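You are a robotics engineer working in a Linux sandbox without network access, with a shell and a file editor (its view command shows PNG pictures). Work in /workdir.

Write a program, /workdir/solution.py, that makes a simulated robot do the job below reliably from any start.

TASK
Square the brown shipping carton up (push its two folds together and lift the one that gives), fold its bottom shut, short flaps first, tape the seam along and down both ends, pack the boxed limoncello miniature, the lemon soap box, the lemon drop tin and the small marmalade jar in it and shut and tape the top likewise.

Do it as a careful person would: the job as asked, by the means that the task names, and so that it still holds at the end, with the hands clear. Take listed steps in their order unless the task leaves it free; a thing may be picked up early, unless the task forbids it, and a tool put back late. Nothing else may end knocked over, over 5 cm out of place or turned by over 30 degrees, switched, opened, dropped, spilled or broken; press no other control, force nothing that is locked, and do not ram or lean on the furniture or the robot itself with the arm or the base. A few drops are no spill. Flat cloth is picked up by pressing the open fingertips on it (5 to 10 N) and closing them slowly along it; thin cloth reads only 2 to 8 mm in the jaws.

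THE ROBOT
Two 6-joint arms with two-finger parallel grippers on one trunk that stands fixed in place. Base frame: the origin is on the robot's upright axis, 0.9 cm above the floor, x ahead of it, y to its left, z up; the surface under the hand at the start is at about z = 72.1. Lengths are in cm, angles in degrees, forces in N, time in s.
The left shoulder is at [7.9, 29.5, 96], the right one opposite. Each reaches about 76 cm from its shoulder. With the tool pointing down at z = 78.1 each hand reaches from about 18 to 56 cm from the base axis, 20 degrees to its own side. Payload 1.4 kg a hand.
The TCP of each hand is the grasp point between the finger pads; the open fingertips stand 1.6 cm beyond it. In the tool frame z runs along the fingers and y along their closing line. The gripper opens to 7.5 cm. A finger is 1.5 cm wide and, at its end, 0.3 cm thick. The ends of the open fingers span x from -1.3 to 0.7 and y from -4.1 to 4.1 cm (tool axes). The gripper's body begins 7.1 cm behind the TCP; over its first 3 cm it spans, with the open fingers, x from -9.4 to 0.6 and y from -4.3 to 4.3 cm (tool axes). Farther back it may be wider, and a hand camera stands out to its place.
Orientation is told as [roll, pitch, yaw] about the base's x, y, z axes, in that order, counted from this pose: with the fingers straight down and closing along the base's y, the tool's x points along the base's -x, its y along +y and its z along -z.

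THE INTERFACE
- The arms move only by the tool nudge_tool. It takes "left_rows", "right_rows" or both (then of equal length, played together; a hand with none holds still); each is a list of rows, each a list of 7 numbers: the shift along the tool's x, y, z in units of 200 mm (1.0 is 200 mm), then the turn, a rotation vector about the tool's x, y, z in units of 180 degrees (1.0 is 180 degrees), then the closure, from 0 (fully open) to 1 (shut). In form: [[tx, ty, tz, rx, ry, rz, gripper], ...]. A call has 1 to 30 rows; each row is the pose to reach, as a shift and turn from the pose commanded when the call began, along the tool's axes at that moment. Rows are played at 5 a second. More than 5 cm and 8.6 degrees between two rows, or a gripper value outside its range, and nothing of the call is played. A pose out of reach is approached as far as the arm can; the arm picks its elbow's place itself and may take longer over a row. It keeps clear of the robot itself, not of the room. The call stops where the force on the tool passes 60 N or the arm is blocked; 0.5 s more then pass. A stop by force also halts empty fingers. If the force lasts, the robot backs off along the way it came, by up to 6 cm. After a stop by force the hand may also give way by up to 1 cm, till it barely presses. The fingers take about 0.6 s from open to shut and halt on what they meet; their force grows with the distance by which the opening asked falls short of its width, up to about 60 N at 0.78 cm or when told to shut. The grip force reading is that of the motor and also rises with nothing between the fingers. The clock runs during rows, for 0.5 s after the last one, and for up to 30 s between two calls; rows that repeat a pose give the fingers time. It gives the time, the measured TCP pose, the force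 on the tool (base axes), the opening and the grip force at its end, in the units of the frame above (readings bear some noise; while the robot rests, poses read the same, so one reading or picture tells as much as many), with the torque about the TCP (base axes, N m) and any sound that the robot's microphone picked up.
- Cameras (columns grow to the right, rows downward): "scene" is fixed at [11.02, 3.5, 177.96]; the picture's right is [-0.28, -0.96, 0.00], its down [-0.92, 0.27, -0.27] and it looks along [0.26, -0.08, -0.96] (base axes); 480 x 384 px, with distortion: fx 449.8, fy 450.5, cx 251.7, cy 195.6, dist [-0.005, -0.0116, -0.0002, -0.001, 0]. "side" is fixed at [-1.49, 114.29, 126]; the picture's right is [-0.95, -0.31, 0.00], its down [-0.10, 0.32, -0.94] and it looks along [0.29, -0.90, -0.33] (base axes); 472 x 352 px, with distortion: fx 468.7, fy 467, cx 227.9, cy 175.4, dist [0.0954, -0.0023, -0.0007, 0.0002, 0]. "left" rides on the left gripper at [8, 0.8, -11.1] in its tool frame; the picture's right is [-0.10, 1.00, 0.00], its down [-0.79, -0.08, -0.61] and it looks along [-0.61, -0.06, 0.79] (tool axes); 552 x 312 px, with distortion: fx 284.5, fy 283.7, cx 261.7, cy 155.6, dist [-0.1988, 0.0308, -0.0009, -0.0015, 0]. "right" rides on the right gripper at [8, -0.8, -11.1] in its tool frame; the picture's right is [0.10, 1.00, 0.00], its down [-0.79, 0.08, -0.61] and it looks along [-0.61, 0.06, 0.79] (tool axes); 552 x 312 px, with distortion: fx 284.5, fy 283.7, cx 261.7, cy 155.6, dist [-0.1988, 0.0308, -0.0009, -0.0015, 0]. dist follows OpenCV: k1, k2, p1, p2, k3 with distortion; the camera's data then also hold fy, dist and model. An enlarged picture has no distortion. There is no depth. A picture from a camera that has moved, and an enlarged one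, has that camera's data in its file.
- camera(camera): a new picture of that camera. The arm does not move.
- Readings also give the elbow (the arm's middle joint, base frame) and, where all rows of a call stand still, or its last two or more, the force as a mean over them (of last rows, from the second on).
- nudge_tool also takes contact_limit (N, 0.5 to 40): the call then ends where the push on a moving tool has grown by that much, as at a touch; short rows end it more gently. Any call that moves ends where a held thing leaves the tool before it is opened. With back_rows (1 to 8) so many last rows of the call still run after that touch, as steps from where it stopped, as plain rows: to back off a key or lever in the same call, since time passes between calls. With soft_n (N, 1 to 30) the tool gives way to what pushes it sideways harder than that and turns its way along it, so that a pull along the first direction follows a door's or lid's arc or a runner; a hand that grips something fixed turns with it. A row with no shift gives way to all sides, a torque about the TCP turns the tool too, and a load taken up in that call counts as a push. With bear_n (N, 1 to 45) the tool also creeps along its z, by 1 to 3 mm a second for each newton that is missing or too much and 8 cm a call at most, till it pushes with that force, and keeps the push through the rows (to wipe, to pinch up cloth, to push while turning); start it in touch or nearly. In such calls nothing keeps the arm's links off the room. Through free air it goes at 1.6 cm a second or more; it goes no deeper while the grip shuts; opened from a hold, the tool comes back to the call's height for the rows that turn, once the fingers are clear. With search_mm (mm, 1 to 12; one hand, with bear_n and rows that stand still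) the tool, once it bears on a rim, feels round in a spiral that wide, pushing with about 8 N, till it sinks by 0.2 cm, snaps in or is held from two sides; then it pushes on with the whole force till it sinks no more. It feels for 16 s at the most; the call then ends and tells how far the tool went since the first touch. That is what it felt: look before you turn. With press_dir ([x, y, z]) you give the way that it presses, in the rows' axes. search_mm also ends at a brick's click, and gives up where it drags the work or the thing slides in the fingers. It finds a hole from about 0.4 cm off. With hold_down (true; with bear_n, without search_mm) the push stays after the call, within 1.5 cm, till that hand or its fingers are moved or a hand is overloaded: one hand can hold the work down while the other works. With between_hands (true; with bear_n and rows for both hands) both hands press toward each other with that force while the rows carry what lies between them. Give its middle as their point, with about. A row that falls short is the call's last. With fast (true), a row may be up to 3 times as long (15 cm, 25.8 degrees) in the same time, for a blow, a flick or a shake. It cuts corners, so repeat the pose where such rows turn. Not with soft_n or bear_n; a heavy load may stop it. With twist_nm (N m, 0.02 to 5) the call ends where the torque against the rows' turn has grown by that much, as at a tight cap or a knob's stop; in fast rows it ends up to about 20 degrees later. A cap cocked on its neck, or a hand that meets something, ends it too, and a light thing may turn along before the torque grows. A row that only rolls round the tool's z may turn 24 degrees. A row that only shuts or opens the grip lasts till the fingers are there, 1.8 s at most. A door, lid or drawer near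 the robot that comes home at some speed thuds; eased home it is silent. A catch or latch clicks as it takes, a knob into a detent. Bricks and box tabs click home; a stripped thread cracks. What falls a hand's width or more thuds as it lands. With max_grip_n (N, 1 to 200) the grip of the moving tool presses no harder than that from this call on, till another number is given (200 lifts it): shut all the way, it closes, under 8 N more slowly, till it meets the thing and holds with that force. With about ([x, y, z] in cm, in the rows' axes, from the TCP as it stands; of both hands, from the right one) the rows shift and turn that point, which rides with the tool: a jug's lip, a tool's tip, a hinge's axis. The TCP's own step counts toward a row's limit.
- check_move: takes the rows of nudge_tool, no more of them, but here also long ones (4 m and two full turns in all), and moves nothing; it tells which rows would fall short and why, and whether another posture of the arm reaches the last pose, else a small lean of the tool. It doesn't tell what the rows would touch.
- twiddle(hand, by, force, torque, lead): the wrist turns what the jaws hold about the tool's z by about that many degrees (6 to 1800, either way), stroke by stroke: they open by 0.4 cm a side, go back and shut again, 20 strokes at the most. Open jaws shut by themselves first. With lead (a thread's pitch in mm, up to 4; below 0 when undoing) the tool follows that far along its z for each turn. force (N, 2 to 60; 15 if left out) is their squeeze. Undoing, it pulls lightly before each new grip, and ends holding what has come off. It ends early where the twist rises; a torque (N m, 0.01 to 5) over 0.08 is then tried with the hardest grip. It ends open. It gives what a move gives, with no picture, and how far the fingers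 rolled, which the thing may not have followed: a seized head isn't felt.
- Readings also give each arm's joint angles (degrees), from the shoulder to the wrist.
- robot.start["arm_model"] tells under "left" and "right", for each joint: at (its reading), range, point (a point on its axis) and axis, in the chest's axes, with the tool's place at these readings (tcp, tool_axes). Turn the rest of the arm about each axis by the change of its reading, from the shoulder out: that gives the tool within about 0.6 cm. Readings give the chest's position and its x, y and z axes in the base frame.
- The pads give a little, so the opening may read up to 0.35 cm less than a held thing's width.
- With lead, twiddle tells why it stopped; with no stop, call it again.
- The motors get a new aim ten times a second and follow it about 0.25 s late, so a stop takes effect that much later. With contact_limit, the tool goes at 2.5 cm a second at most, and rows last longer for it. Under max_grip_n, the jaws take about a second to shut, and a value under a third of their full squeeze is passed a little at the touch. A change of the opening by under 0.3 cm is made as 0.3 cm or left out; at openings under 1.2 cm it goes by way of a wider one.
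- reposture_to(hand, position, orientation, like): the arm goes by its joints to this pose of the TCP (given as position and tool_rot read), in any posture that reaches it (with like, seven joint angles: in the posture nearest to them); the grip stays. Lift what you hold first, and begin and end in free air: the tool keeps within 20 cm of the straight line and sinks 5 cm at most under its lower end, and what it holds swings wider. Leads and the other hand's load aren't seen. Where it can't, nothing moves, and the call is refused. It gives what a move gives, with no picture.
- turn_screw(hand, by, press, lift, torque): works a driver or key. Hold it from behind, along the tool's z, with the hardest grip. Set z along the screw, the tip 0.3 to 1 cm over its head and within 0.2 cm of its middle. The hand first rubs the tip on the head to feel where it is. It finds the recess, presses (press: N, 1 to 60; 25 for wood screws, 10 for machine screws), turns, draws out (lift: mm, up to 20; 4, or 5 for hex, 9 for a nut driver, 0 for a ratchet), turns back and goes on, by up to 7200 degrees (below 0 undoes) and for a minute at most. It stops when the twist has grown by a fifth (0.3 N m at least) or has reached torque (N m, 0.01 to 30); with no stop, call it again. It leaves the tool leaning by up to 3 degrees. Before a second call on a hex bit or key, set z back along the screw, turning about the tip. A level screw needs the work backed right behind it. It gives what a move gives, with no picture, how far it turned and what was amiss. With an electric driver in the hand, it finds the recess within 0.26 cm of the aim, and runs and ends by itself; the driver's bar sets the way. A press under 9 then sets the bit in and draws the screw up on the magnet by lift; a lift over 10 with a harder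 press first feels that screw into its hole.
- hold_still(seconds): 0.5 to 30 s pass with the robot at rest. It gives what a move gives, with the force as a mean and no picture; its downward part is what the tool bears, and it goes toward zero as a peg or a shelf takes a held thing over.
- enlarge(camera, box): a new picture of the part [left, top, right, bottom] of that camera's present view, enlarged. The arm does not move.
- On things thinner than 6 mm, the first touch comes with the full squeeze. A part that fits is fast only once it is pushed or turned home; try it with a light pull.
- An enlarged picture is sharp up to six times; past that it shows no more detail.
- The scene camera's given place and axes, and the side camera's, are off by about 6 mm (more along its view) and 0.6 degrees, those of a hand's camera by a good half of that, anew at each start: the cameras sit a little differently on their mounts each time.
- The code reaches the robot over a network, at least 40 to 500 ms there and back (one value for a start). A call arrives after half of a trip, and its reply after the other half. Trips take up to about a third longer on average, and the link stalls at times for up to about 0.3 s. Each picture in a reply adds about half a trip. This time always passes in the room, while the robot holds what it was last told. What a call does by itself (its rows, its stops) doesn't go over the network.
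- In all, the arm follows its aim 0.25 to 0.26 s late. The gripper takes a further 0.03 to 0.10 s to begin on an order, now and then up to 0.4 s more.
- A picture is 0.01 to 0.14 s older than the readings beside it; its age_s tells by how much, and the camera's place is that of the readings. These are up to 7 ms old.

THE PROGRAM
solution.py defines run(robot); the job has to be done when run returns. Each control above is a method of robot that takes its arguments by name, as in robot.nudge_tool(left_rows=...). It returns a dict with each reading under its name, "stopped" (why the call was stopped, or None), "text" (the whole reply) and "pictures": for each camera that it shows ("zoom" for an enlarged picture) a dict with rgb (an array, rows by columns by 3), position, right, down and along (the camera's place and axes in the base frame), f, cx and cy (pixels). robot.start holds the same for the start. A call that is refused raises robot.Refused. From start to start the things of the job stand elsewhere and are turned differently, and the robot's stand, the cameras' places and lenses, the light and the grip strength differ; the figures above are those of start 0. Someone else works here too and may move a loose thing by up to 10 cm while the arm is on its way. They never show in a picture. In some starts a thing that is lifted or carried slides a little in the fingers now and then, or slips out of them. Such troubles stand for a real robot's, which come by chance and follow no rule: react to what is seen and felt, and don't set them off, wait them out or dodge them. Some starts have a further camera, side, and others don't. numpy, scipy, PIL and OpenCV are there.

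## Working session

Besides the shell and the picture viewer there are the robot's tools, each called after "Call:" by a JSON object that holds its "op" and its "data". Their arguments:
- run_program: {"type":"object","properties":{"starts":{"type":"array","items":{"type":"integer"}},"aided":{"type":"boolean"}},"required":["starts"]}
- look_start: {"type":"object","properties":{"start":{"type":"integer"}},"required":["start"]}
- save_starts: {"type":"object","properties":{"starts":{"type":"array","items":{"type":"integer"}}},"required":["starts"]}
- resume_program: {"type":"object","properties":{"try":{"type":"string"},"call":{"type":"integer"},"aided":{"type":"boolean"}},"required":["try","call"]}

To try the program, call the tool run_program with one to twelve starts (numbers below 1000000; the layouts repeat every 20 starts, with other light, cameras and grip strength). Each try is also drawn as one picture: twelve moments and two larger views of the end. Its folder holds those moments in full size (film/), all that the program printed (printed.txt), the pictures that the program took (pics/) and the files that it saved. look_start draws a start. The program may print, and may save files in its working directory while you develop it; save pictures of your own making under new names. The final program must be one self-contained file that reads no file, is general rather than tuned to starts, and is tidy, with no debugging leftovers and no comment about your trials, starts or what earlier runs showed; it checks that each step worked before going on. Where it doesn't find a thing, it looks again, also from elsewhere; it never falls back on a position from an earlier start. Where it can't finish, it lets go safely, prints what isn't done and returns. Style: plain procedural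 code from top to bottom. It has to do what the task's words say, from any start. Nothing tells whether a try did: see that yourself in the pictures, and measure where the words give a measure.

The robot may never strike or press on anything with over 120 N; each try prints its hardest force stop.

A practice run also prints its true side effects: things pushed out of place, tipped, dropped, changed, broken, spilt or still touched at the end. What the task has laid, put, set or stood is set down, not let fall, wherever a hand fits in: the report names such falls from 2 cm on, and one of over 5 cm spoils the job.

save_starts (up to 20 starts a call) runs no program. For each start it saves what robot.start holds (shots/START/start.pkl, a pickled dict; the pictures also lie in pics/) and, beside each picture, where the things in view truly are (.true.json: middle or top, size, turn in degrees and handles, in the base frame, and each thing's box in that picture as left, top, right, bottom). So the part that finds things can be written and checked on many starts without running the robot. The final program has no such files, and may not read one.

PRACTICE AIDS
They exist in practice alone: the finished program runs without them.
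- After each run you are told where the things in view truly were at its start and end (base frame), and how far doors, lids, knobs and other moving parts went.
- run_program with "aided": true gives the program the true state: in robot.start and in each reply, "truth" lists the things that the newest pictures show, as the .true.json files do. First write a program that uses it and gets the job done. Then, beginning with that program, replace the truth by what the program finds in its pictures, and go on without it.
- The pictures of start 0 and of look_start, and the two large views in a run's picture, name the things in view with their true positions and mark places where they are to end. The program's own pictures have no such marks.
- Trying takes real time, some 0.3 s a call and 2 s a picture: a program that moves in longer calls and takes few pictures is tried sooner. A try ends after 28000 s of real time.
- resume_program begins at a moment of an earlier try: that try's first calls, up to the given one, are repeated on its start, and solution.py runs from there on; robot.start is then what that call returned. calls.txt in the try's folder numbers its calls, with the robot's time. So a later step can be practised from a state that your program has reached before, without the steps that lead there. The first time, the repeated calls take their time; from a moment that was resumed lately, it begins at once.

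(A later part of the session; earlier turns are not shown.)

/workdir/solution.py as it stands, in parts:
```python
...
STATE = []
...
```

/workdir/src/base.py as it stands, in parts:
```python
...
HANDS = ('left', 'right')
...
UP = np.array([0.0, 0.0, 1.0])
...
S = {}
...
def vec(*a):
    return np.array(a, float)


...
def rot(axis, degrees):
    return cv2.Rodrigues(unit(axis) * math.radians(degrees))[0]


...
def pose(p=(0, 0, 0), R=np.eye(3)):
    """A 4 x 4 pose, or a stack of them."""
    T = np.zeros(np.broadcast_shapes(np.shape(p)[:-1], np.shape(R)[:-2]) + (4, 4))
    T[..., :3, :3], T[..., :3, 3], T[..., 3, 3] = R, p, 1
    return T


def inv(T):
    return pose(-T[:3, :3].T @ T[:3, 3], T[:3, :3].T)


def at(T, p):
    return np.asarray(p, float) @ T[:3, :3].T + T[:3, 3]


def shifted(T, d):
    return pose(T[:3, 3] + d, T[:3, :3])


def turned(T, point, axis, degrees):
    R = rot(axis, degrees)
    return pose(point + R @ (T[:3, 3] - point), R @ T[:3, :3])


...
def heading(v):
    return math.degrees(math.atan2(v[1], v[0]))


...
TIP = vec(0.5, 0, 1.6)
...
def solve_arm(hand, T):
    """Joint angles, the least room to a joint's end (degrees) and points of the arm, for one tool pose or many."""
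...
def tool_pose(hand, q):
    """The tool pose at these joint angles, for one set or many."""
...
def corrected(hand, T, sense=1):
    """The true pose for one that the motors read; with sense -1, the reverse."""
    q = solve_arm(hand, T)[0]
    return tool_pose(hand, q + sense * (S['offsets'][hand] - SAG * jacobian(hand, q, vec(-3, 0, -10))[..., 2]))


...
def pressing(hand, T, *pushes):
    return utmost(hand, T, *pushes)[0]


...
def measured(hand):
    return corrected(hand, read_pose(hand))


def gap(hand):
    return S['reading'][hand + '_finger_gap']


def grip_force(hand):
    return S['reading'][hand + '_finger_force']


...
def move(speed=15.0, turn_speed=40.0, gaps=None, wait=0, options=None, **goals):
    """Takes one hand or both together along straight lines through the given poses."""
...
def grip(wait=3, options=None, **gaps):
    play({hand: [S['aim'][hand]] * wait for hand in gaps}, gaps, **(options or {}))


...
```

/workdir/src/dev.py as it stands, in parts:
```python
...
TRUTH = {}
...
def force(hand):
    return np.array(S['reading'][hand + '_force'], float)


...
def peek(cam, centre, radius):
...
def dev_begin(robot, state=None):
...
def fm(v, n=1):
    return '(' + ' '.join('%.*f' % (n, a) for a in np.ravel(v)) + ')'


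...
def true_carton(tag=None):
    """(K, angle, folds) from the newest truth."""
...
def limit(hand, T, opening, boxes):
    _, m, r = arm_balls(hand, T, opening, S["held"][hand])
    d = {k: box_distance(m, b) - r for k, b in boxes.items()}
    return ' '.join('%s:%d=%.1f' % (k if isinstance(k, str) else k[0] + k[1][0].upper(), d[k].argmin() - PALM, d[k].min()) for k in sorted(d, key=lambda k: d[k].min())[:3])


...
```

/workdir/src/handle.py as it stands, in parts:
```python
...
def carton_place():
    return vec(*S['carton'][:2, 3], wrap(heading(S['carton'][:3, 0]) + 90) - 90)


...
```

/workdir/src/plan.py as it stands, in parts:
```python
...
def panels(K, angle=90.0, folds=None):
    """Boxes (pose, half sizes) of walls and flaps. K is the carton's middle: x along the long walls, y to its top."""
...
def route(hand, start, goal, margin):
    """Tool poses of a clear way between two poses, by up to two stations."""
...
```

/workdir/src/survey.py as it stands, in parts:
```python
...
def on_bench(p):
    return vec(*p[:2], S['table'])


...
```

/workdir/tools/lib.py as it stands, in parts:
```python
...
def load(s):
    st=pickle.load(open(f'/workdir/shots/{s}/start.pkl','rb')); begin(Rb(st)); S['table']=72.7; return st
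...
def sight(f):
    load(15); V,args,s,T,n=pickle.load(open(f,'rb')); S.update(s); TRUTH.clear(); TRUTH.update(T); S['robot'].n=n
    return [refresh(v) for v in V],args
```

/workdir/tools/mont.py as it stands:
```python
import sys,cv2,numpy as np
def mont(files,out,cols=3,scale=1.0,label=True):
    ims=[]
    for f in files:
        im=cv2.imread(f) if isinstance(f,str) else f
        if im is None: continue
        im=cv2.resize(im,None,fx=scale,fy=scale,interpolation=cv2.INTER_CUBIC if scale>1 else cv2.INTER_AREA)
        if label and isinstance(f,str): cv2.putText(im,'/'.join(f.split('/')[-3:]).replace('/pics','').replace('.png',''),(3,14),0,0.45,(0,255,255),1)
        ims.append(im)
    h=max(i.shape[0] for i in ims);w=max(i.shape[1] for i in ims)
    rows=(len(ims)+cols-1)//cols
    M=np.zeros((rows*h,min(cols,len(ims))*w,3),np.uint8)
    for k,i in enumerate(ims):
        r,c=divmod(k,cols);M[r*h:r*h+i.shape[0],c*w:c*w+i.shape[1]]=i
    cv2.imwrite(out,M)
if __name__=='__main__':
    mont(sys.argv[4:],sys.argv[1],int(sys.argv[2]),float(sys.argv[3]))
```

View /tmp/m.png

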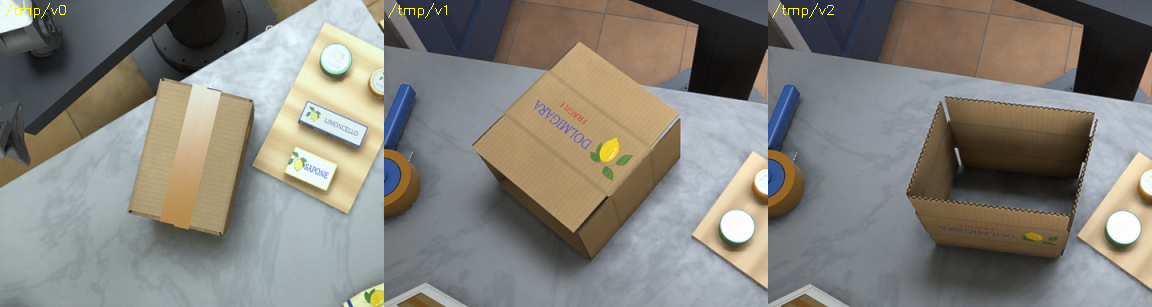

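```bash
cd /workdir && cat > tools/lg3.py <<'EOF'
"""lg3.py RUN SIGHT FROM TO: tips, forces and model clearance (real pose) in the frame of the carton as known at that sight"""
exec(open('/workdir/tools/lib.py').read())
d='/workdir/runs/'+sys.argv[1]; a0,b0=int(sys.argv[3]),int(sys.argv[4])
sight(min(glob.glob(d+'/sight_*'),key=lambda f:abs(int(f[-8:-4])-int(sys.argv[2]))))
K=S['carton']; C=pose(on_bench(K[:3,3]),rot(UP,heading(K[:3,0]))); print('carton',fm(carton_place()),'y',fm(K[:3,1]@C[:3,:3]),'a%.0f'%S['angle'])
for n,r,a in pickle.load(open(d+'/log.pkl','rb')):
    if a0<=n<=b0:
        S['reading']=r
        print(n,' | '.join(h[0]+fm(at(inv(C)@measured(h),TIP))+fm(force(h)@C[:3,:3],0)+'z'+fm(measured(h)[:3,2]@C[:3,:3])+' %.2f '%gap(h)+limit(h,measured(h),gap(h),panels(K,S['angle'],S['folds'])) for h in HANDS if measured(h)[2,3]<S['table']+38),r.get('heard') or '')
EOF
python3 tools/lg3.py 099_start4 138 118 140; ls runs/099_start4/film;  sed -n 128,141p runs/099_start4/calls.txt | cut -c1-100; python3 tools/lg3.py 099_start12 286 276 286; ls runs/099_start12/film
```

```text
carton (49.1 -13.9 -106.9) y (0.0 1.0 0.0) a88
118 l(-0.7 -14.6 3.5)(-0 -0 0)z(0.3 0.8 -0.6) 0.00 frontB:-31=3.6 backB:8=6.1 rightB:-2=9.0 
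119 l(0.6 -11.1 0.4)(-1 -2 12)z(0.3 0.8 -0.6) 0.00 frontB:-31=-0.2 backB:8=3.9 rightB:-2=5.5 
120 l(0.6 -11.1 0.4)(0 -1 11)z(0.3 0.8 -0.6) 0.00 frontB:-31=-0.2 backB:8=3.9 rightB:-2=5.5 | r(26.1 0.1 4.7)(0 0 2)z(-0.6 0.2 -0.8) 0.00 right:-32=14.7 rightT:-32=15.4 rightB:-32=15.4 
121 l(1.9 -11.1 0.5)(-1 1 7)z(0.3 0.8 -0.6) 0.00 frontB:-31=-0.0 backB:8=3.9 rightB:-2=5.0 | r(1.3 -1.0 10.0)(10 -3 12)z(-0.7 0.1 -0.7) 0.00 back:-5=-1.3 backT:6=-0.9 right:3=-0.1 
122 l(1.9 -11.1 0.5)(-0 0 8)z(0.3 0.8 -0.6) 0.00 frontB:-31=-0.0 backB:8=3.9 rightB:-2=5.0 | r(1.3 -0.9 10.0)(8 -4 11)z(-0.7 0.1 -0.7) 0.00 back:-5=-1.4 backT:6=-0.9 right:3=-0.1 
123 l(1.5 -11.0 0.3)(0 -2 11)z(0.3 0.8 -0.6) 0.00 frontB:-31=-0.2 backB:8=3.9 rightB:-2=5.1 | r(12.7 -0.1 12.3)(-0 2 -1)z(-0.6 0.2 -0.8) 0.00 right:-32=1.0 back:-28=2.4 rightT:-22=3.4 
124 l(-0.7 -14.5 3.0)(1 2 -1)z(0.3 0.8 -0.6) 0.00 frontB:-31=3.2 backB:8=6.0 rightB:-2=8.9 | r(16.7 -0.3 15.2)(-0 -1 -1)z(-0.6 0.2 -0.8) 0.00 right:-32=4.9 back:-32=5.2 rightB:-32=6.6 
125 l(-0.6 -12.6 5.1)(-0 -1 -1)z(0.3 0.8 -0.5) 0.00 backB:5=4.4 frontB:-31=4.6 leftB:2=7.9 | r(16.7 -0.3 15.2)(-1 -1 -1)z(-0.6 0.2 -0.8) 0.00 right:-32=4.9 back:-32=5.2 rightB:-32=6.6 
126 r(16.7 -0.3 15.2)(-1 -0 -1)z(-0.6 0.2 -0.8) 0.00 right:-32=4.9 back:-32=5.2 rightB:-32=6.6 
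127  
129 l(-1.4 -14.2 3.5)(-0 -0 0)z(0.4 0.7 -0.6) 0.00 frontB:-31=3.5 backB:2=6.0 leftB:2=7.6 
130 l(0.5 -11.4 0.0)(-2 -2 17)z(0.4 0.7 -0.6) 0.00 frontB:-31=-0.3 backB:8=4.8 leftB:15=5.0 
131 l(0.5 -11.3 0.0)(-2 -3 18)z(0.4 0.7 -0.6) 0.00 frontB:-31=-0.3 backB:8=4.8 leftB:15=5.0 | r(17.1 0.1 12.5)(1 -1 1)z(-0.6 0.2 -0.8) 0.00 right:-32=5.4 back:-28=5.9 rightT:-26=6.5 
132 l(1.0 -11.4 0.2)(-4 -2 13)z(0.4 0.7 -0.6) 0.00 frontB:-31=-0.3 backB:8=4.8 leftB:15=5.0 | r(1.6 -0.7 9.7)(8 -3 10)z(-0.6 0.1 -0.8) 0.00 back:0=-1.3 right:0=0.5 rightB:15=0.6 
133 l(0.5 -11.3 0.0)(-1 -4 18)z(0.4 0.7 -0.6) 0.00 frontB:-32=-0.3 backB:8=4.8 leftB:15=5.0 | r(12.7 0.1 12.4)(0 1 -0)z(-0.6 0.2 -0.8) 0.00 right:-32=1.0 back:-26=1.6 rightT:-21=3.1 
134 l(-1.4 -14.6 2.6)(1 2 -2)z(0.4 0.7 -0.6) 0.00 frontB:-31=2.9 backB:5=6.4 leftB:2=7.7 | r(16.9 -0.1 15.3)(0 1 -0)z(-0.6 0.2 -0.8) 0.00 right:-32=5.0 back:-32=5.4 rightB:-32=6.8 
135 l(-0.2 -14.6 6.0)(1 1 -2)z(0.5 0.7 -0.6) 0.00 backB:2=5.1 frontB:-31=5.9 leftB:2=7.7 | r(16.9 -0.1 15.3)(0 0 -1)z(-0.6 0.2 -0.8) 0.00 right:-32=5.0 back:-32=5.4 rightB:-32=6.8 
136 r(16.9 -0.1 15.3)(-1 0 0)z(-0.6 0.2 -0.8) 0.00 right:-32=5.0 back:-32=5.4 rightB:-32=6.8 
137  
00_0s.png
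01_22s.png
02_77s.png
03_117s.png
04_149s.png
05_196s.png
06_260s.png
07_330s.png
08_415s.png
09_514s.png
10_586s.png
11_619s.png
128 346.7 s enlarge
129 357.8 s nudge_tool
130 363.7 s nudge_tool
131 367.0 s nudge_tool
132 372.6 s nudge_tool
133 375.5 s nudge_tool
134 379.6 s nudge_tool
135 381.6 s nudge_tool
136 390.0 s nudge_tool
137 393.1 s nudge_tool
138 393.3 s enlarge
139 393.7 s camera
140 394.0 s enlarge
141 400.8 s hold_still
carton (43.2 -29.5 -52.0) y (0.0 0.0 -1.0) a84
276 r(-11.2 -4.6 27.0)(2 -1 1)z(0.1 0.9 -0.3) 3.53 frontB:-29=2.5 leftB:-31=3.4 front:-31=9.6 
277 r(-11.4 -3.8 24.3)(0 -1 7)z(0.1 1.0 -0.3) 3.53 frontB:-23=0.1 leftB:-31=1.6 left:-32=7.1 
278 r(-11.3 -3.8 24.3)(0 0 5)z(0.1 1.0 -0.3) 0.28 frontB:-23=0.1 leftB:-31=2.8 left:-32=6.9 
279 r(-9.9 -5.4 24.3)(2 -0 3)z(-0.3 0.9 -0.0) 0.00 frontB:-21=-0.4 leftB:-23=0.4 front:0=5.8 
280 r(-9.5 -5.4 23.3)(-3 -3 16)z(-0.3 0.9 -0.0) 0.00 frontB:-21=-0.7 leftB:-29=-0.1 front:-23=5.0 
281 r(-9.2 -4.1 23.1)(1 -2 8)z(-0.1 1.0 -0.2) 0.00 frontB:-23=-0.4 leftB:-23=-0.4 front:-23=5.8 
282 r(-10.1 -3.9 24.1)(-4 -3 12)z(-0.2 1.0 -0.2) 3.39 frontB:-19=-0.5 leftB:-29=-0.3 front:-23=5.9 
283 r(-7.9 -4.8 25.1)(-4 1 2)z(-0.1 1.0 -0.3) 3.47 frontB:-23=-0.3 leftB:-31=1.3 front:-31=6.8 
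284 r(-4.0 -3.6 30.7)(2 -0 2)z(-0.0 1.0 -0.2) 3.50 frontB:-23=5.4 leftB:-32=7.6 front:15=11.9 
285  
00_0s.png
01_34s.png
02_80s.png
03_131s.png
04_189s.png
05_285s.png
06_369s.png
07_523s.png
08_733s.png
09_853s.png
10_905s.png
11_927s.png
```

View /workdir/runs/099_start12/film.png

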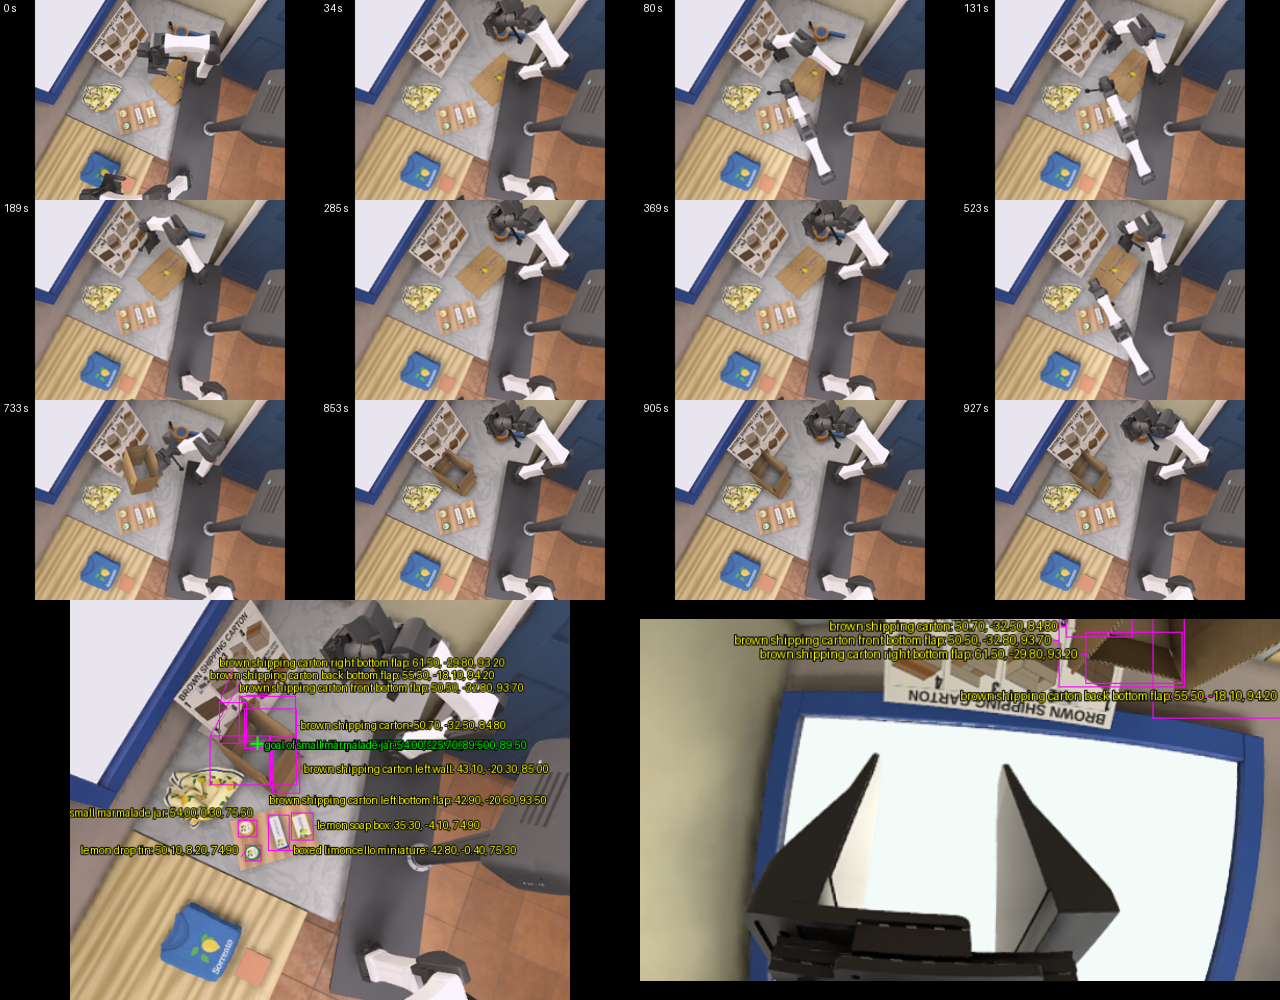

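```bash
cd /workdir && cat > /tmp/t4.py <<'EOF'
exec(open('/workdir/tools/lib.py').read())
sight('runs/099_start4/sight_0138.pkl')
K=S['carton']; C=pose(on_bench(K[:3,3]),rot(UP,heading(K[:3,0])))
log={n:(r,a) for n,r,a in pickle.load(open('runs/099_start4/log.pkl','rb'))}
for n,h in ((125,'left'),(135,'left'),(136,'right')):
    S['reading'],S['aim']=log[n]; S['aim']=dict(S['aim'])
    T=tool_pose(h,vec(-25,-25,85,70,90,0))
    way=route(h,S['aim'][h],T,6)
    print(n,h,len(way),fm(solve_arm(h,S['aim'][h])[0],0),'meas',fm(solve_arm(h,measured(h))[0],0))
    for T in way[:16]: print('   ',fm(at(inv(C)@T,TIP)),fm(solve_arm(h,T)[0],0),limit(h,T,0,panels(K,S['angle'],S['folds'])))
EOF
python3 /tmp/t4.py; python3 - <<'EOF'
import pickle
for n,r,a in pickle.load(open('/workdir/runs/099_start4/log.pkl','rb')):
    if 129<=n<=137: print(n,[k for k in r if 'truth' in k], r.get('heard'))
EOF
```

```text
125 left 25 (63 42 121 -39 111 -42) meas (63 42 121 -39 112 -42)
    (-1.1 -14.3 6.0) (63 36 122 -29 109 -37) backB:-10=5.0 frontB:-31=5.8 leftB:2=8.1
    (-2.1 -16.8 6.5) (63 31 124 -20 108 -31) backB:-12=6.1 frontB:-31=7.4 leftB:2=8.8
    (-5.5 -16.8 7.1) (61 28 127 -19 111 -31) backB:-12=5.9 leftB:-32=6.9 frontB:-31=7.9
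    (-9.0 -17.1 7.6) (59 25 130 -17 114 -31) leftB:-32=5.0 backB:-12=5.9 frontB:-31=8.5
    (-12.4 -17.6 8.2) (57 22 134 -16 117 -32) leftB:-32=5.3 backB:-12=6.1 frontB:-31=9.4
    (-15.8 -18.4 8.7) (55 19 137 -14 120 -32) backB:-12=6.7 leftB:-18=6.9 frontB:-31=11.2
    (-19.0 -19.4 9.3) (53 16 140 -13 123 -32) backB:-2=7.3 leftB:-2=7.8 frontB:-31=13.7
    (-22.2 -20.6 9.8) (51 13 144 -12 126 -32) backB:-2=8.6 leftB:-2=8.9 back:-2=15.7
    (-25.2 -22.1 10.4) (49 10 147 -10 129 -33) backB:-2=10.4 leftB:-2=10.6 back:-2=17.2
    (-26.5 -20.7 11.8) (45 7 143 -5 126 -31) backB:-1=9.9 leftB:-1=10.0 back:-2=16.2
    (-27.9 -19.4 13.4) (40 5 139 -0 124 -29) backB:6=10.3 leftB:6=10.5 back:-1=15.9
    (-29.7 -18.4 15.2) (35 3 135 5 121 -26) backB:6=11.5 leftB:6=11.7 back:6=16.6
    (-31.6 -17.7 17.2) (31 1 132 10 119 -24) backB:6=14.0 leftB:6=14.1 back:6=17.9
    (-33.6 -17.4 19.4) (26 -1 128 15 117 -22) backB:6=17.2 leftB:6=17.3 back:6=20.1
    (-35.7 -17.4 21.6) (21 -3 124 20 114 -20) backB:6=20.9 leftB:6=20.9 back:6=23.1
    (-37.8 -17.7 24.0) (17 -6 120 25 112 -18) backB:6=24.8 leftB:6=24.8 back:6=26.7
135 left 25 (60 36 129 -41 97 -48) meas (60 36 129 -41 97 -48)
    (0.1 -15.7 8.0) (60 30 129 -32 92 -48) backB:2=5.3 leftB:2=8.1 frontB:-31=8.2
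    (0.3 -17.4 9.6) (60 24 129 -23 88 -48) backB:2=6.5 leftB:15=8.9 frontB:-31=10.4
    (0.1 -19.4 11.4) (59 18 129 -14 84 -48) backB:-32=7.5 leftB:15=9.9 frontB:-32=12.9
    (-0.3 -21.7 13.1) (59 12 129 -5 79 -48) backB:-32=9.0 leftB:15=11.5 rightB:-32=14.6
    (-0.9 -24.2 14.9) (59 7 128 4 75 -48) backB:-32=11.4 leftB:15=13.6 rightB:-32=16.9
    (-1.8 -27.1 16.7) (59 1 128 12 71 -48) backB:-32=14.2 leftB:15=16.1 rightB:-32=19.6
    (-4.0 -24.8 18.2) (55 -1 126 16 72 -45) backB:-32=12.2 leftB:-32=14.4 back:-32=19.7
    (-6.4 -22.8 19.8) (50 -2 124 19 73 -43) backB:-32=10.8 leftB:-32=12.1 back:-32=18.0
    (-9.1 -21.1 21.3) (46 -3 122 22 74 -40) backB:-32=10.1 leftB:-32=10.9 back:-32=16.8
    (-11.9 -19.7 22.9) (41 -5 119 25 75 -38) backB:-32=10.2 leftB:-32=10.8 back:-32=16.2
    (-14.8 -18.6 24.5) (37 -6 117 28 76 -35) backB:-32=11.5 leftB:-32=12.0 back:-32=16.6
    (-17.8 -17.8 26.1) (32 -7 115 31 77 -33) backB:-31=13.8 leftB:-31=14.1 back:-32=17.9
    (-20.9 -17.4 27.7) (28 -9 112 34 78 -30) backB:-31=16.6 leftB:-31=16.8 back:-31=20.0
    (-23.9 -17.4 29.3) (24 -10 110 37 79 -28) backB:-31=19.7 leftB:-31=19.8 back:-31=22.5
    (-26.9 -17.6 30.9) (19 -11 108 40 80 -25) backB:-31=22.9 leftB:-31=22.9 back:-31=25.4
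    (-29.8 -18.3 32.4) (15 -13 106 43 81 -23) backB:-31=26.1 leftB:-31=26.1 back:-31=28.5
136 right 11 (-15 23 101 42 52 -23) meas (-15 23 102 42 52 -23)
    (18.2 0.5 18.4) (-16 18 100 45 56 -21) right:-32=7.2 back:-32=7.4 rightT:-32=8.5
    (19.7 0.7 21.3) (-17 14 98 47 59 -19) right:-32=9.9 back:-32=10.0 rightT:-32=10.9
    (21.1 0.6 24.1) (-18 10 97 50 62 -17) right:-32=12.9 back:-32=12.9 rightT:-32=13.8
    (22.6 0.2 27.0) (-18 5 95 52 66 -15) back:-32=15.9 right:-32=15.9 rightT:-32=16.8
    (24.0 -0.6 29.8) (-19 1 94 55 69 -13) back:-32=18.9 right:-32=19.0 backB:-32=19.7
    (25.4 -1.6 32.6) (-20 -3 92 57 73 -10) back:-32=21.9 right:-32=22.0 backB:-32=22.4
    (26.8 -3.0 35.2) (-21 -8 91 60 76 -8) back:-32=24.9 right:-32=24.9 backB:-32=25.2
    (28.1 -4.6 37.8) (-22 -12 89 62 80 -6) back:-32=27.7 right:-32=27.8 backB:-32=27.9
    (29.3 -6.6 40.2) (-23 -16 88 65 83 -4) back:-32=30.4 right:-32=30.5 backB:-32=30.5
    (30.5 -8.8 42.5) (-24 -21 86 67 87 -2) backB:16=31.5 rightB:16=31.8 back:-32=33.0
    (31.5 -11.3 44.5) (-25 -25 85 70 90 -0) backB:16=31.8 rightB:16=32.1 back:-32=35.6
129 ['truth'] None
130 ['truth'] None
131 ['truth'] None
132 ['truth'] None
133 ['truth'] None
134 ['truth'] None
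135 ['truth'] None
136 ['truth'] None
137 ['truth'] None
```

```bash
cd /workdir && cat > /tmp/t5.py <<'EOF'
exec(open('/workdir/tools/lib.py').read())
import re
for d in sorted(glob.glob('runs/083_*')+glob.glob('runs/09[59]_*')):
    try: txt=open(d+'/log.txt').read()
    except Exception: txt=open(d+'/printed.txt').read()
    log=pickle.load(open(d+'/log.pkl','rb')); out=[]
    for m in re.finditer(r'\[(\d+)\] overbend',txt):
        n=int(m[1]); sight(min(glob.glob(d+'/sight_*'),key=lambda f:abs(int(f[-8:-4])-n)))
        best=None
        for k,r,a in log:
            if n-14<k<n:
                S['reading']=r
                if best is None or force('left')[2]>best[0]: best=force('left')[2],measured('left')
        f,T=best; out.append('%2.0fN h%.2f %s'%(f,at(T,TIP)[2]-S['table'],fm(T[2,:3],2)))
    print(d[-11:],' | '.join(out))
EOF
python3 /tmp/t5.py
```

```text
083_start10  7N h0.39 (-0.00 0.70 -0.71) | 15N h0.02 (-0.41 0.70 -0.59)
083_start12  8N h0.70 (-0.35 0.61 -0.71) |  9N h0.65 (-0.35 0.61 -0.71)
083_start13  6N h0.69 (-0.35 0.61 -0.71) |  9N h0.60 (-0.58 0.58 -0.57)
083_start14 16N h0.06 (-0.41 0.70 -0.59)
083_start15 11N h0.73 (-0.42 0.71 -0.57) | 22N h0.19 (-0.42 0.70 -0.58)
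083_start16  6N h0.60 (0.00 0.71 -0.71) | 18N h0.15 (-0.41 0.70 -0.59)
083_start17  7N h0.43 (0.00 0.70 -0.71) |  8N h0.45 (0.01 0.71 -0.71) |  9N h0.35 (0.01 0.70 -0.71)
/083_start2  5N h0.54 (-0.18 0.68 -0.71) |  4N h0.55 (-0.58 0.58 -0.58)
/083_start6  8N h0.49 (0.00 0.70 -0.71) |  7N h0.53 (0.00 0.70 -0.71)
/083_start7 
/083_start8 11N h0.34 (0.00 0.70 -0.71) | 12N h0.39 (0.00 0.70 -0.71)
/083_start9  9N h0.76 (-0.18 0.68 -0.71) | 11N h0.72 (-0.18 0.69 -0.71)
/095_start0  7N h0.52 (-0.18 0.68 -0.71) |  8N h0.51 (-0.18 0.68 -0.71)
/095_start2  6N h0.53 (-0.18 0.68 -0.71) |  5N h0.56 (-0.58 0.58 -0.57)
/095_start7 
/095_start9 10N h0.67 (-0.35 0.61 -0.71) | 10N h0.66 (-0.35 0.61 -0.71)
/099_start1  8N h0.54 (-0.19 0.68 -0.71)
099_start10 14N h0.19 (-0.41 0.70 -0.58) | 12N h0.20 (-0.41 0.70 -0.58)
099_start11  8N h0.64 (-0.00 0.71 -0.71)
099_start12  2N h1.16 (-0.59 0.59 -0.56) |  3N h0.92 (-0.59 0.58 -0.56)
099_start13  6N h0.67 (-0.58 0.58 -0.57) |  7N h0.97 (-0.18 0.69 -0.70) |  5N h0.98 (-0.59 0.58 -0.56)
099_start14 15N h0.19 (-0.41 0.70 -0.58) | 10N h0.51 (-0.58 0.58 -0.57)
099_start16 11N h0.47 (-0.41 0.71 -0.57) | 23N h-0.03 (-0.40 0.70 -0.60) | 12N h0.58 (-0.58 0.58 -0.57)
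099_start18  7N h0.46 (-0.35 0.61 -0.71) |  6N h0.51 (-0.35 0.61 -0.71)
099_start19 12N h0.48 (-0.42 0.70 -0.58)
/099_start3 10N h0.44 (-0.41 0.71 -0.58)
/099_start4 12N h0.36 (-0.41 0.70 -0.58) | 18N h0.05 (-0.40 0.70 -0.59)
/099_start5  8N h0.49 (-0.00 0.71 -0.71) | 15N h0.13 (-0.41 0.70 -0.58)
```

```bash
cd /workdir && sed -n 378,388p runs/099_start3/calls.txt | cut -c1-80; cat tools/build.py; ls runs/099_start3/pics | grep -c side; ls shots/3/pics shots/5/pics shots/11/pics | grep side.png
cat > tools/mkck.py <<'EOF'
"""mkck.py RUN CALL [SIGHT]: a checkpoint at any logged call, from the nearest later sight"""
exec(open('/workdir/tools/lib.py').read())
d='/workdir/runs/'+sys.argv[1]; n0=int(sys.argv[2]); ns=int((sys.argv[3:] or [n0+1])[0])
sight(min(f for f in glob.glob(d+'/sight_*') if int(f[-8:-4])>=ns))
n,r,a=[x for x in pickle.load(open(d+'/log.pkl','rb')) if x[0]<=n0][-1]
S['reading']=r; S['aim']=dict(a); S['sent']={h:corrected(h,a[h],-1) for h in HANDS}
S['gap']={h:0.1 if gap(h)<0.05 else 0 if grip_force(h)>3 else round(gap(h),1) for h in HANDS}
pickle.dump(({k:v for k,v in S.items() if k not in('robot','whole')},TRUTH,n0),open(d+'/ck_c%d.pkl'%n0,'wb')); print(n,S['gap'],r['clock'])
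EOF
python3 tools/mkck.py 099_start3 383
```

```text
378 702.7 s nudge_tool
379 702.8 s check_move
380 704.0 s nudge_tool
381 704.1 s check_move
382 708.2 s nudge_tool
383 710.9 s nudge_tool
384 710.9 s check_move
385 714.7 s nudge_tool
386 714.8 s check_move
387 716.3 s nudge_tool
388 720.9 s nudge_tool
"""build.py exp/x.py [checkpoint.pkl]: solution.py = library + experiment;  build.py final"""
import sys,base64,zlib,re,ast,builtins,collections,pickle,symtable
def slim(f):
    s,t,n=pickle.load(open('/workdir/runs/'+f+'.pkl','rb')); s['reading']={'clock':s['reading']['clock']}; print(f,'call',n); return pickle.dumps((s,t,n))
def lint(code,unused=False):
    tree=ast.parse(code); names=[]
    for n in tree.body:
        if isinstance(n,(ast.FunctionDef,ast.ClassDef)): names.append(n.name)
        elif isinstance(n,ast.Assign): names+=[x.id for t in n.targets for x in ast.walk(t) if isinstance(x,ast.Name) and isinstance(x.ctx,ast.Store)]
        elif isinstance(n,(ast.Import,ast.ImportFrom)): names+=[a.asname or a.name for a in n.names]
    dup=[k for k,c in collections.Counter(names).items() if c>1 and k!='run']
    used=set()
    def walk(t):
        used.update(s.get_name() for s in t.get_symbols() if s.is_global() and s.is_referenced() and (t.get_type()!='module' or s.get_name() in names))
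        for c in t.get_children(): walk(c)
    walk(symtable.symtable(code,'s','exec'))
    missing=[u for u in used if u not in names and not hasattr(builtins,u)]
    if dup or missing: print('!! DUPLICATE',dup,'MISSING',missing)
    if unused and set(names)-used-{'run'}: print('unused',set(names)-used-{'run'})
if sys.argv[1]=='final':
    parts='base plan see spot find survey square handle tape close pack main'.split()
    out='\n\n\n'.join(open(f'/workdir/src/{p}.py').read().strip('\n') for p in parts)+'\n'
    out=''.join(l for l in out.splitlines(True) if not l.rstrip().endswith('#dev'))
    lint(out,True)
else:
    exp=open(sys.argv[1]).read()
    m=re.match(r'#use (.*)',exp)
    out=''.join(open(f'/workdir/src/{p}.py').read()+'\n' for p in m.group(1).split())
    out+='STATE = %r\n'%[base64.b64encode(zlib.compress(slim(f))).decode() for f in sys.argv[2:]]+exp
    lint(out)
open('/workdir/solution.py','w').write(out)
2
000_side.png
000_side.png
000_side.png
383 {'left': 0.1, 'right': 0} 710.9
```

```bash
cd /workdir && cat > exp/stuck.py <<'EOF'
#use base plan see spot find survey square handle tape close pack dev
SEE_LEGS = False
def st(tag, pics=False):
    tipp = at(measured('left'), TIP)
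    z = peek('side', tipp, 8); peek('scene', tipp, 30)
    K = true_carton()[0]
    print(tag, 'tip', fm(tipp), 'carton', fm(K[:3, 3], 2), 'up', fm(K[:3, 1], 2), 'tip in carton', fm(at(inv(shifted(K, S['bias'])), tipp), 2), 'gap', gap('left'), grip_force('left'), fm(force('left'), 0))
    if pics:
        cv2.imwrite('s_%s.png' % tag, z['rgb'][:, :, ::-1])
        cv2.imwrite('h_%s.png' % tag, S['robot'].enlarge(camera='left', box=[200, 100, 330, 174])['pictures']['zoom']['rgb'][:, :, ::-1])
def run(robot):
    dev_begin(robot, STATE)
    st('pressed', True)
    hold = shifted(measured('left'), 1.0 * UP)
    move(left=[hold, shifted(hold, 2.5 * UP)], speed=8)
    st('lifted', True)
    grip(left=0.6); st('open06')
    grip(left=1.5); st('open15', True)
    grip(left=3); st('open3')
    move(left=shifted(hold, 5 * UP), speed=8); st('up', True)
EOF
python3 tools/build.py exp/stuck.py 099_start3/ck_c383
```

```text
099_start3/ck_c383 call 383
```

Call:
{"op": "resume_program", "data": {"try": "099_start3", "call": 383, "aided": true}}

```text
start 3: the program ran to its end; ended at 722 s after 22 calls; force stops 0; side effects: order carton back bottom is still touched; order gun is still touched; picture: runs/100_start3/film.png
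truly, at the start (base frame, cm): brown shipping carton middle [37.4, -17.9, 73.1], turned -74.0 degrees; boxed limoncello miniature middle [49.3, 16.1, 75.5], turned -150.0 degrees; brown shipping carton inside top [33.1, -19.1, 80.7], turned -74.0 degrees; lemon soap box middle [45.3, 24.0, 75.1], turned -150.0 degrees; lemon drop tin middle [58.5, 8.6, 75.2], turned -153.0 degrees; small marmalade jar middle [50.0, 4.2, 75.7], turned -153.0 degrees; brown shipping carton left bottom flap middle [28.2, -16.8, 73.7], turned to 0.0 degrees (shut 90.0, open 0.0); brown shipping carton left wall middle [36.4, -14.5, 73.7], turned to 2.0 degrees (shut 90.0, open 0.0); brown shipping carton front bottom flap middle [28.8, -20.3, 73.1], turned to 0.0 degrees (shut 90.0, open 0.0); brown shipping carton left top flap middle [44.6, -12.1, 73.7], turned to 0.0 degrees (shut 90.0, open 0.0); brown shipping carton front top flap middle [45.9, -15.4, 73.1], turned to 0.0 degrees (shut 90.0, open 0.0); terracotta tile middle [41.5, 59.3, 73.3], turned -94.0 degrees; brown shipping carton back bottom flap middle [33.0, -34.7, 74.0], turned to 0.0 degrees (shut 90.0, open 0.0); brown shipping carton back wall middle [41.5, -32.3, 74.0], turned to 178.0 degrees (shut 90.0, open 0.0); brown shipping carton back top flap middle [50.0, -29.8, 74.0], turned to 0.0 degrees (shut 90.0, open 0.0); folded blue t-shirt middle [60.8, 57.1, 78.0], turned -94.0 degrees
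truly, at the end (base frame, cm): brown shipping carton middle [40.5, -19.4, 88.7], turned -45.0 degrees; boxed limoncello miniature middle [49.3, 16.1, 75.5], turned -150.0 degrees; brown shipping carton inside top [46.6, -14.3, 92.6], turned -45.0 degrees; lemon soap box middle [45.3, 24.0, 75.1], turned -150.0 degrees; lemon drop tin middle [58.5, 8.6, 75.2], turned -153.0 degrees; small marmalade jar middle [50.0, 4.2, 75.7], turned -153.0 degrees; brown shipping carton back bottom flap middle [49.8, -12.0, 92.8], turned to 90.3 degrees (shut 90.0, open 0.0); brown shipping carton left bottom flap middle [41.6, -9.4, 94.0], turned to 90.0 degrees (shut 90.0, open 0.0); blue tape gun middle [33.2, -2.0, 100.1], turned -46.0 degrees; brown shipping carton back wall middle [51.7, -8.9, 87.6], turned to 92.6 degrees (shut 90.0, open 0.0); brown shipping carton left wall middle [38.3, -6.3, 90.1], turned to 87.4 degrees (shut 90.0, open 0.0); brown shipping carton front bottom flap middle [44.0, -17.0, 93.4], turned to 90.2 degrees (shut 90.0, open 0.0); brown shipping carton right bottom flap middle [52.1, -19.6, 91.5], turned to 90.0 degrees (shut 90.0, open 0.0); brown shipping carton back top flap middle [50.1, -8.3, 78.9], turned to 1.0 degrees (shut 90.0, open 0.0); brown shipping carton left top flap middle [36.9, -5.6, 81.7], turned to 0.0 degrees (shut 90.0, open 0.0); brown shipping carton right wall middle [53.8, -22.0, 86.2], turned to 87.4 degrees (shut 90.0, open 0.0)
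truly, parts that move: brown shipping carton left bottom flap turns from 90 (shut) to 0 (open) degrees: 0 at the start, -0.4 to 157.5 on the way, 90 at the end; brown shipping carton left wall turns from 90 (shut) to 0 (open) degrees: 2 at the start, 2 to 135 on the way, 87.4 at the end; brown shipping carton front bottom flap turns from 90 (shut) to 0 (open) degrees: 0 at the start, -2.5 to 90.3 on the way, 90.2 at the end; brown shipping carton left top flap turns from 90 (shut) to 0 (open) degrees: 0 at the start, 0 to 0 on the way, 0 at the end; brown shipping carton front top flap turns from 90 (shut) to 0 (open) degrees: 0 at the start, -0.7 to 4 on the way, -0.4 at the end; brown shipping carton back bottom flap turns from 90 (shut) to 0 (open) degrees: 0 at the start, -2.3 to 90.3 on the way, 90.3 at the end; brown shipping carton back wall turns from 90 (shut) to 0 (open) degrees: 178 at the start, 45 to 178 on the way, 92.6 at the end; brown shipping carton back top flap turns from 90 (shut) to 0 (open) degrees: 0 at the start, 0 to 2.3 on the way, 1 at the end
pressed tip (46.5 -8.1 89.2) carton (46.24 -15.80 85.51) up (0.00 0.00 -1.00) tip in carton (-5.24 -4.06 5.73) gap 0.0 45.2 (-1 2 26)
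lifted tip (46.3 -8.0 92.3) carton (45.59 -14.79 86.79) up (-0.08 0.10 -0.99) tip in carton (-4.90 -5.26 5.53) gap 0.0 45.6 (-0 0 -2)
open06 tip (46.5 -8.0 92.6) carton (45.57 -15.12 87.48) up (-0.16 0.01 -0.99) tip in carton (-4.90 -5.60 5.28) gap 0.61 0.3 (-2 2 0)
open15 tip (46.6 -8.0 92.4) carton (45.98 -15.13 87.16) up (-0.14 -0.03 -0.99) tip in carton (-4.88 -5.93 5.01) gap 1.51 0.2 (2 -1 0)
open3 tip (46.6 -8.0 92.0) carton (46.39 -14.99 86.65) up (-0.11 -0.09 -0.99) tip in carton (-4.71 -6.42 4.46) gap 3.01 0.0 (2 -1 -1)
up tip (46.7 -8.0 94.6) carton (46.09 -14.21 88.26) up (-0.17 0.06 -0.98) tip in carton (-4.92 -6.44 4.55) gap 3.01 0.5 (-9 4 -3)
```

```bash
cd /workdir; cd runs/100_start3; python3 ../../tools/mont.py /tmp/m.png 4 0.7 s_pressed.png s_lifted.png s_open15.png s_up.png h_pressed.png h_lifted.png h_open15.png h_up.png
```

```text
(no output)
```

View /tmp/m.png

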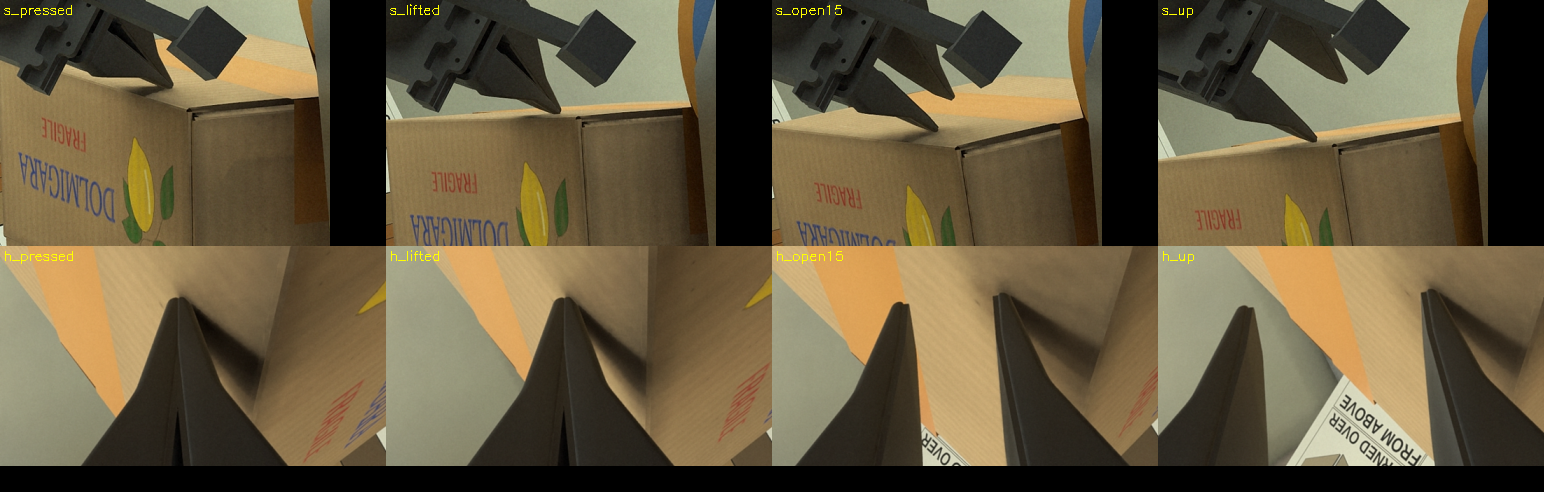

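```bash
cd /workdir && cat > exp/stuck.py <<'EOF'
#use base plan see spot find survey square handle tape close pack dev
SEE_LEGS = False
def st(tag):
    tipp = at(measured('left'), TIP)
    peek('scene', tipp, 30)
    K = true_carton()[0]
    print(tag, 'tip', fm(tipp), 'carton', fm(K[:3, 3], 2), 'up', fm(K[:3, 1], 2), 'in', fm(at(inv(shifted(K, S['bias'])), tipp), 2), 'Rz', fm(measured('left')[2, :3], 2), fm(force('left'), 0))
    return K[2, 3] > 85.8
def run(robot):
    dev_begin(robot, STATE); S['checked'] = 1
    hold = shifted(measured('left'), 1.0 * UP)
    move(right=shifted(S['aim']['right'], vec(-3, -6, 6)), speed=8)
    p = at(hold, TIP); z = hold[:3, 2]
    def test(tag, T):
        move(left=[hold, T], speed=6, turn_speed=25, wait=2); move(left=shifted(T, 1.8 * UP), speed=6, wait=2)
        stuck = st(tag); move(left=[T], speed=6)
        return stuck
    side = np.cross(UP, z)
    for tag, T in (('plain', hold), ('roll-15', turned(hold, p, z, -15)), ('roll-30', turned(hold, p, z, -30)), ('roll15', turned(hold, p, z, 15)), ('roll30', turned(hold, p, z, 30)), ('steep12', turned(hold, p, side, 12)), ('steep25', turned(hold, p, side, 25)), ('flat', turned(hold, p, side, -12))):
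        try:
            if not test(tag, T): break
        except Failed as e: print(tag, e)
    for f in (10, 14, 18, 22, 26, 30):
        move(left=[shifted(S['aim']['left'], 2 * UP), shifted(hold, 2 * UP), hold, pressing('left', hold, (-f * UP, TIP))], speed=5, wait=3); st('press %d' % f)
        if test('after %d' % f, hold): break
EOF
python3 tools/build.py exp/stuck.py 099_start3/ck_c383
```

```text
099_start3/ck_c383 call 383
```

Call:
{"op": "resume_program", "data": {"try": "099_start3", "call": 383, "aided": true}}

```text
start 3: the program ran to its end; ended at 795 s after 49 calls; force stops 0; side effects: order gun is still touched; picture: runs/101_start3/film.png
truly, at the start (base frame, cm): brown shipping carton middle [37.4, -17.9, 73.1], turned -74.0 degrees; boxed limoncello miniature middle [49.3, 16.1, 75.5], turned -150.0 degrees; brown shipping carton inside top [33.1, -19.1, 80.7], turned -74.0 degrees; lemon soap box middle [45.3, 24.0, 75.1], turned -150.0 degrees; lemon drop tin middle [58.5, 8.6, 75.2], turned -153.0 degrees; small marmalade jar middle [50.0, 4.2, 75.7], turned -153.0 degrees; brown shipping carton left bottom flap middle [28.2, -16.8, 73.7], turned to 0.0 degrees (shut 90.0, open 0.0); brown shipping carton left wall middle [36.4, -14.5, 73.7], turned to 2.0 degrees (shut 90.0, open 0.0); brown shipping carton front bottom flap middle [28.8, -20.3, 73.1], turned to 0.0 degrees (shut 90.0, open 0.0); brown shipping carton left top flap middle [44.6, -12.1, 73.7], turned to 0.0 degrees (shut 90.0, open 0.0); brown shipping carton front top flap middle [45.9, -15.4, 73.1], turned to 0.0 degrees (shut 90.0, open 0.0); terracotta tile middle [41.5, 59.3, 73.3], turned -94.0 degrees; brown shipping carton back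 bottom flap middle [33.0, -34.7, 74.0], turned to 0.0 degrees (shut 90.0, open 0.0); brown shipping carton back wall middle [41.5, -32.3, 74.0], turned to 178.0 degrees (shut 90.0, open 0.0); brown shipping carton back top flap middle [50.0, -29.8, 74.0], turned to 0.0 degrees (shut 90.0, open 0.0); folded blue t-shirt middle [60.8, 57.1, 78.0], turned -94.0 degrees
truly, at the end (base frame, cm): brown shipping carton middle [40.5, -26.9, 85.5], turned -32.0 degrees; boxed limoncello miniature middle [49.3, 16.1, 75.5], turned -150.0 degrees; brown shipping carton inside top [44.5, -20.4, 90.0], turned -32.0 degrees; lemon soap box middle [45.3, 24.0, 75.1], turned -150.0 degrees; lemon drop tin middle [58.5, 8.6, 75.2], turned -153.0 degrees; small marmalade jar middle [50.0, 4.2, 75.7], turned -153.0 degrees; blue tape gun middle [30.4, -7.4, 106.1], turned -46.0 degrees; brown shipping carton back wall middle [49.1, -14.2, 85.5], turned to 92.6 degrees (shut 90.0, open 0.0); brown shipping carton back bottom flap middle [47.1, -17.4, 90.6], turned to 90.3 degrees (shut 90.0, open 0.0); brown shipping carton left bottom flap middle [38.4, -16.8, 90.2], turned to 90.0 degrees (shut 90.0, open 0.0); brown shipping carton left wall middle [35.3, -14.7, 85.5], turned to 87.4 degrees (shut 90.0, open 0.0); brown shipping carton back top flap middle [49.1, -14.2, 76.7], turned to 0.9 degrees (shut 90.0, open 0.0); brown shipping carton front bottom flap middle [42.5, -23.7, 90.6], turned to 90.2 degrees (shut 90.0, open 0.0); brown shipping carton right bottom flap middle [51.1, -24.3, 90.2], turned to 90.0 degrees (shut 90.0, open 0.0); brown shipping carton left top flap middle [35.3, -14.7, 77.1], turned to 0.0 degrees (shut 90.0, open 0.0); brown shipping carton right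 wall middle [54.3, -26.4, 85.5], turned to 87.4 degrees (shut 90.0, open 0.0)
truly, parts that move: brown shipping carton left bottom flap turns from 90 (shut) to 0 (open) degrees: 0 at the start, 0 to 90 on the way, 90 at the end; brown shipping carton left wall turns from 90 (shut) to 0 (open) degrees: 2 at the start, 2 to 87.4 on the way, 87.4 at the end; brown shipping carton front bottom flap turns from 90 (shut) to 0 (open) degrees: 0 at the start, 0 to 90.3 on the way, 90.2 at the end; brown shipping carton left top flap turns from 90 (shut) to 0 (open) degrees: 0 at the start, 0 to 0 on the way, 0 at the end; brown shipping carton front top flap turns from 90 (shut) to 0 (open) degrees: 0 at the start, -0.4 to 0.3 on the way, 0.3 at the end; brown shipping carton back bottom flap turns from 90 (shut) to 0 (open) degrees: 0 at the start, 0 to 90.3 on the way, 90.3 at the end; brown shipping carton back wall turns from 90 (shut) to 0 (open) degrees: 178 at the start, 92.6 to 178 on the way, 92.6 at the end; brown shipping carton back top flap turns from 90 (shut) to 0 (open) degrees: 0 at the start, 0 to 1.7 on the way, 0.9 at the end
plain tip (46.4 -8.0 91.9) carton (45.65 -14.97 86.51) up (-0.07 0.07 -1.00) in (-4.88 -5.28 5.57) Rz (-0.23 -0.82 -0.52) (-3 2 -2)
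roll-15 tip (46.5 -8.1 91.5) carton (46.34 -15.83 87.09) up (-0.13 -0.05 -0.99) in (-4.89 -5.24 5.75) Rz (-0.02 -0.85 -0.53) (-3 1 -1)
roll-30 tip (46.3 -8.2 91.2) carton (44.80 -20.55 85.52) up (0.00 0.00 -1.00) in (-5.06 -6.08 11.49) Rz (0.22 -0.82 -0.53) (-1 -0 -1)
press 10 tip (46.0 -6.1 84.0) carton (44.80 -20.55 85.52) up (0.00 0.00 -1.00) in (-6.31 1.11 13.09) Rz (-0.15 -0.75 -0.65) (-2 2 0)
after 10 tip (46.6 -8.0 91.4) carton (44.80 -20.55 85.52) up (0.00 0.00 -1.00) in (-4.82 -6.32 11.79) Rz (-0.22 -0.82 -0.53) (-0 0 -0)
press 14 tip (45.6 -5.1 81.7) carton (44.80 -20.55 85.53) up (0.00 0.00 -1.00) in (-7.18 3.47 13.70) Rz (-0.12 -0.71 -0.70) (-2 1 1)
after 14 tip (46.4 -7.9 91.4) carton (44.80 -20.55 85.52) up (0.00 0.00 -1.00) in (-5.04 -6.24 11.77) Rz (-0.22 -0.82 -0.53) (-1 -0 -1)
press 18 tip (45.3 -4.0 79.4) carton (44.80 -20.55 85.53) up (0.00 0.00 -1.00) in (-8.08 5.77 14.54) Rz (-0.08 -0.66 -0.75) (-2 1 -1)
after 18 tip (46.5 -8.0 91.4) carton (44.80 -20.55 85.52) up (0.00 0.00 -1.00) in (-4.91 -6.26 11.76) Rz (-0.22 -0.82 -0.53) (-0 0 -1)
press 22 tip (44.8 -2.9 77.1) carton (44.81 -20.54 85.53) up (0.00 0.00 -1.00) in (-9.09 7.99 15.19) Rz (-0.05 -0.61 -0.79) (-2 0 0)
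after 22 tip (46.5 -8.0 91.5) carton (44.80 -20.55 85.52) up (0.00 0.00 -1.00) in (-4.98 -6.36 11.77) Rz (-0.22 -0.82 -0.53) (-2 -0 -1)
press 26 tip (44.0 -1.5 75.1) carton (44.81 -20.54 85.53) up (0.00 0.00 -1.00) in (-10.48 10.07 15.94) Rz (-0.02 -0.56 -0.83) (-0 0 1)
after 26 tip (46.5 -7.9 91.4) carton (44.80 -20.55 85.52) up (0.00 0.00 -1.00) in (-4.96 -6.23 11.80) Rz (-0.22 -0.82 -0.53) (-1 0 -2)
press 30 tip (43.6 -0.8 73.8) carton (44.81 -20.54 85.53) up (0.00 0.00 -1.00) in (-11.16 11.30 16.36) Rz (0.00 -0.54 -0.84) (-2 1 1)
after 30 tip (46.4 -7.9 91.3) carton (44.80 -20.55 85.52) up (0.00 0.00 -1.00) in (-5.08 -6.21 11.80) Rz (-0.22 -0.82 -0.53) (-1 0 -1)
```

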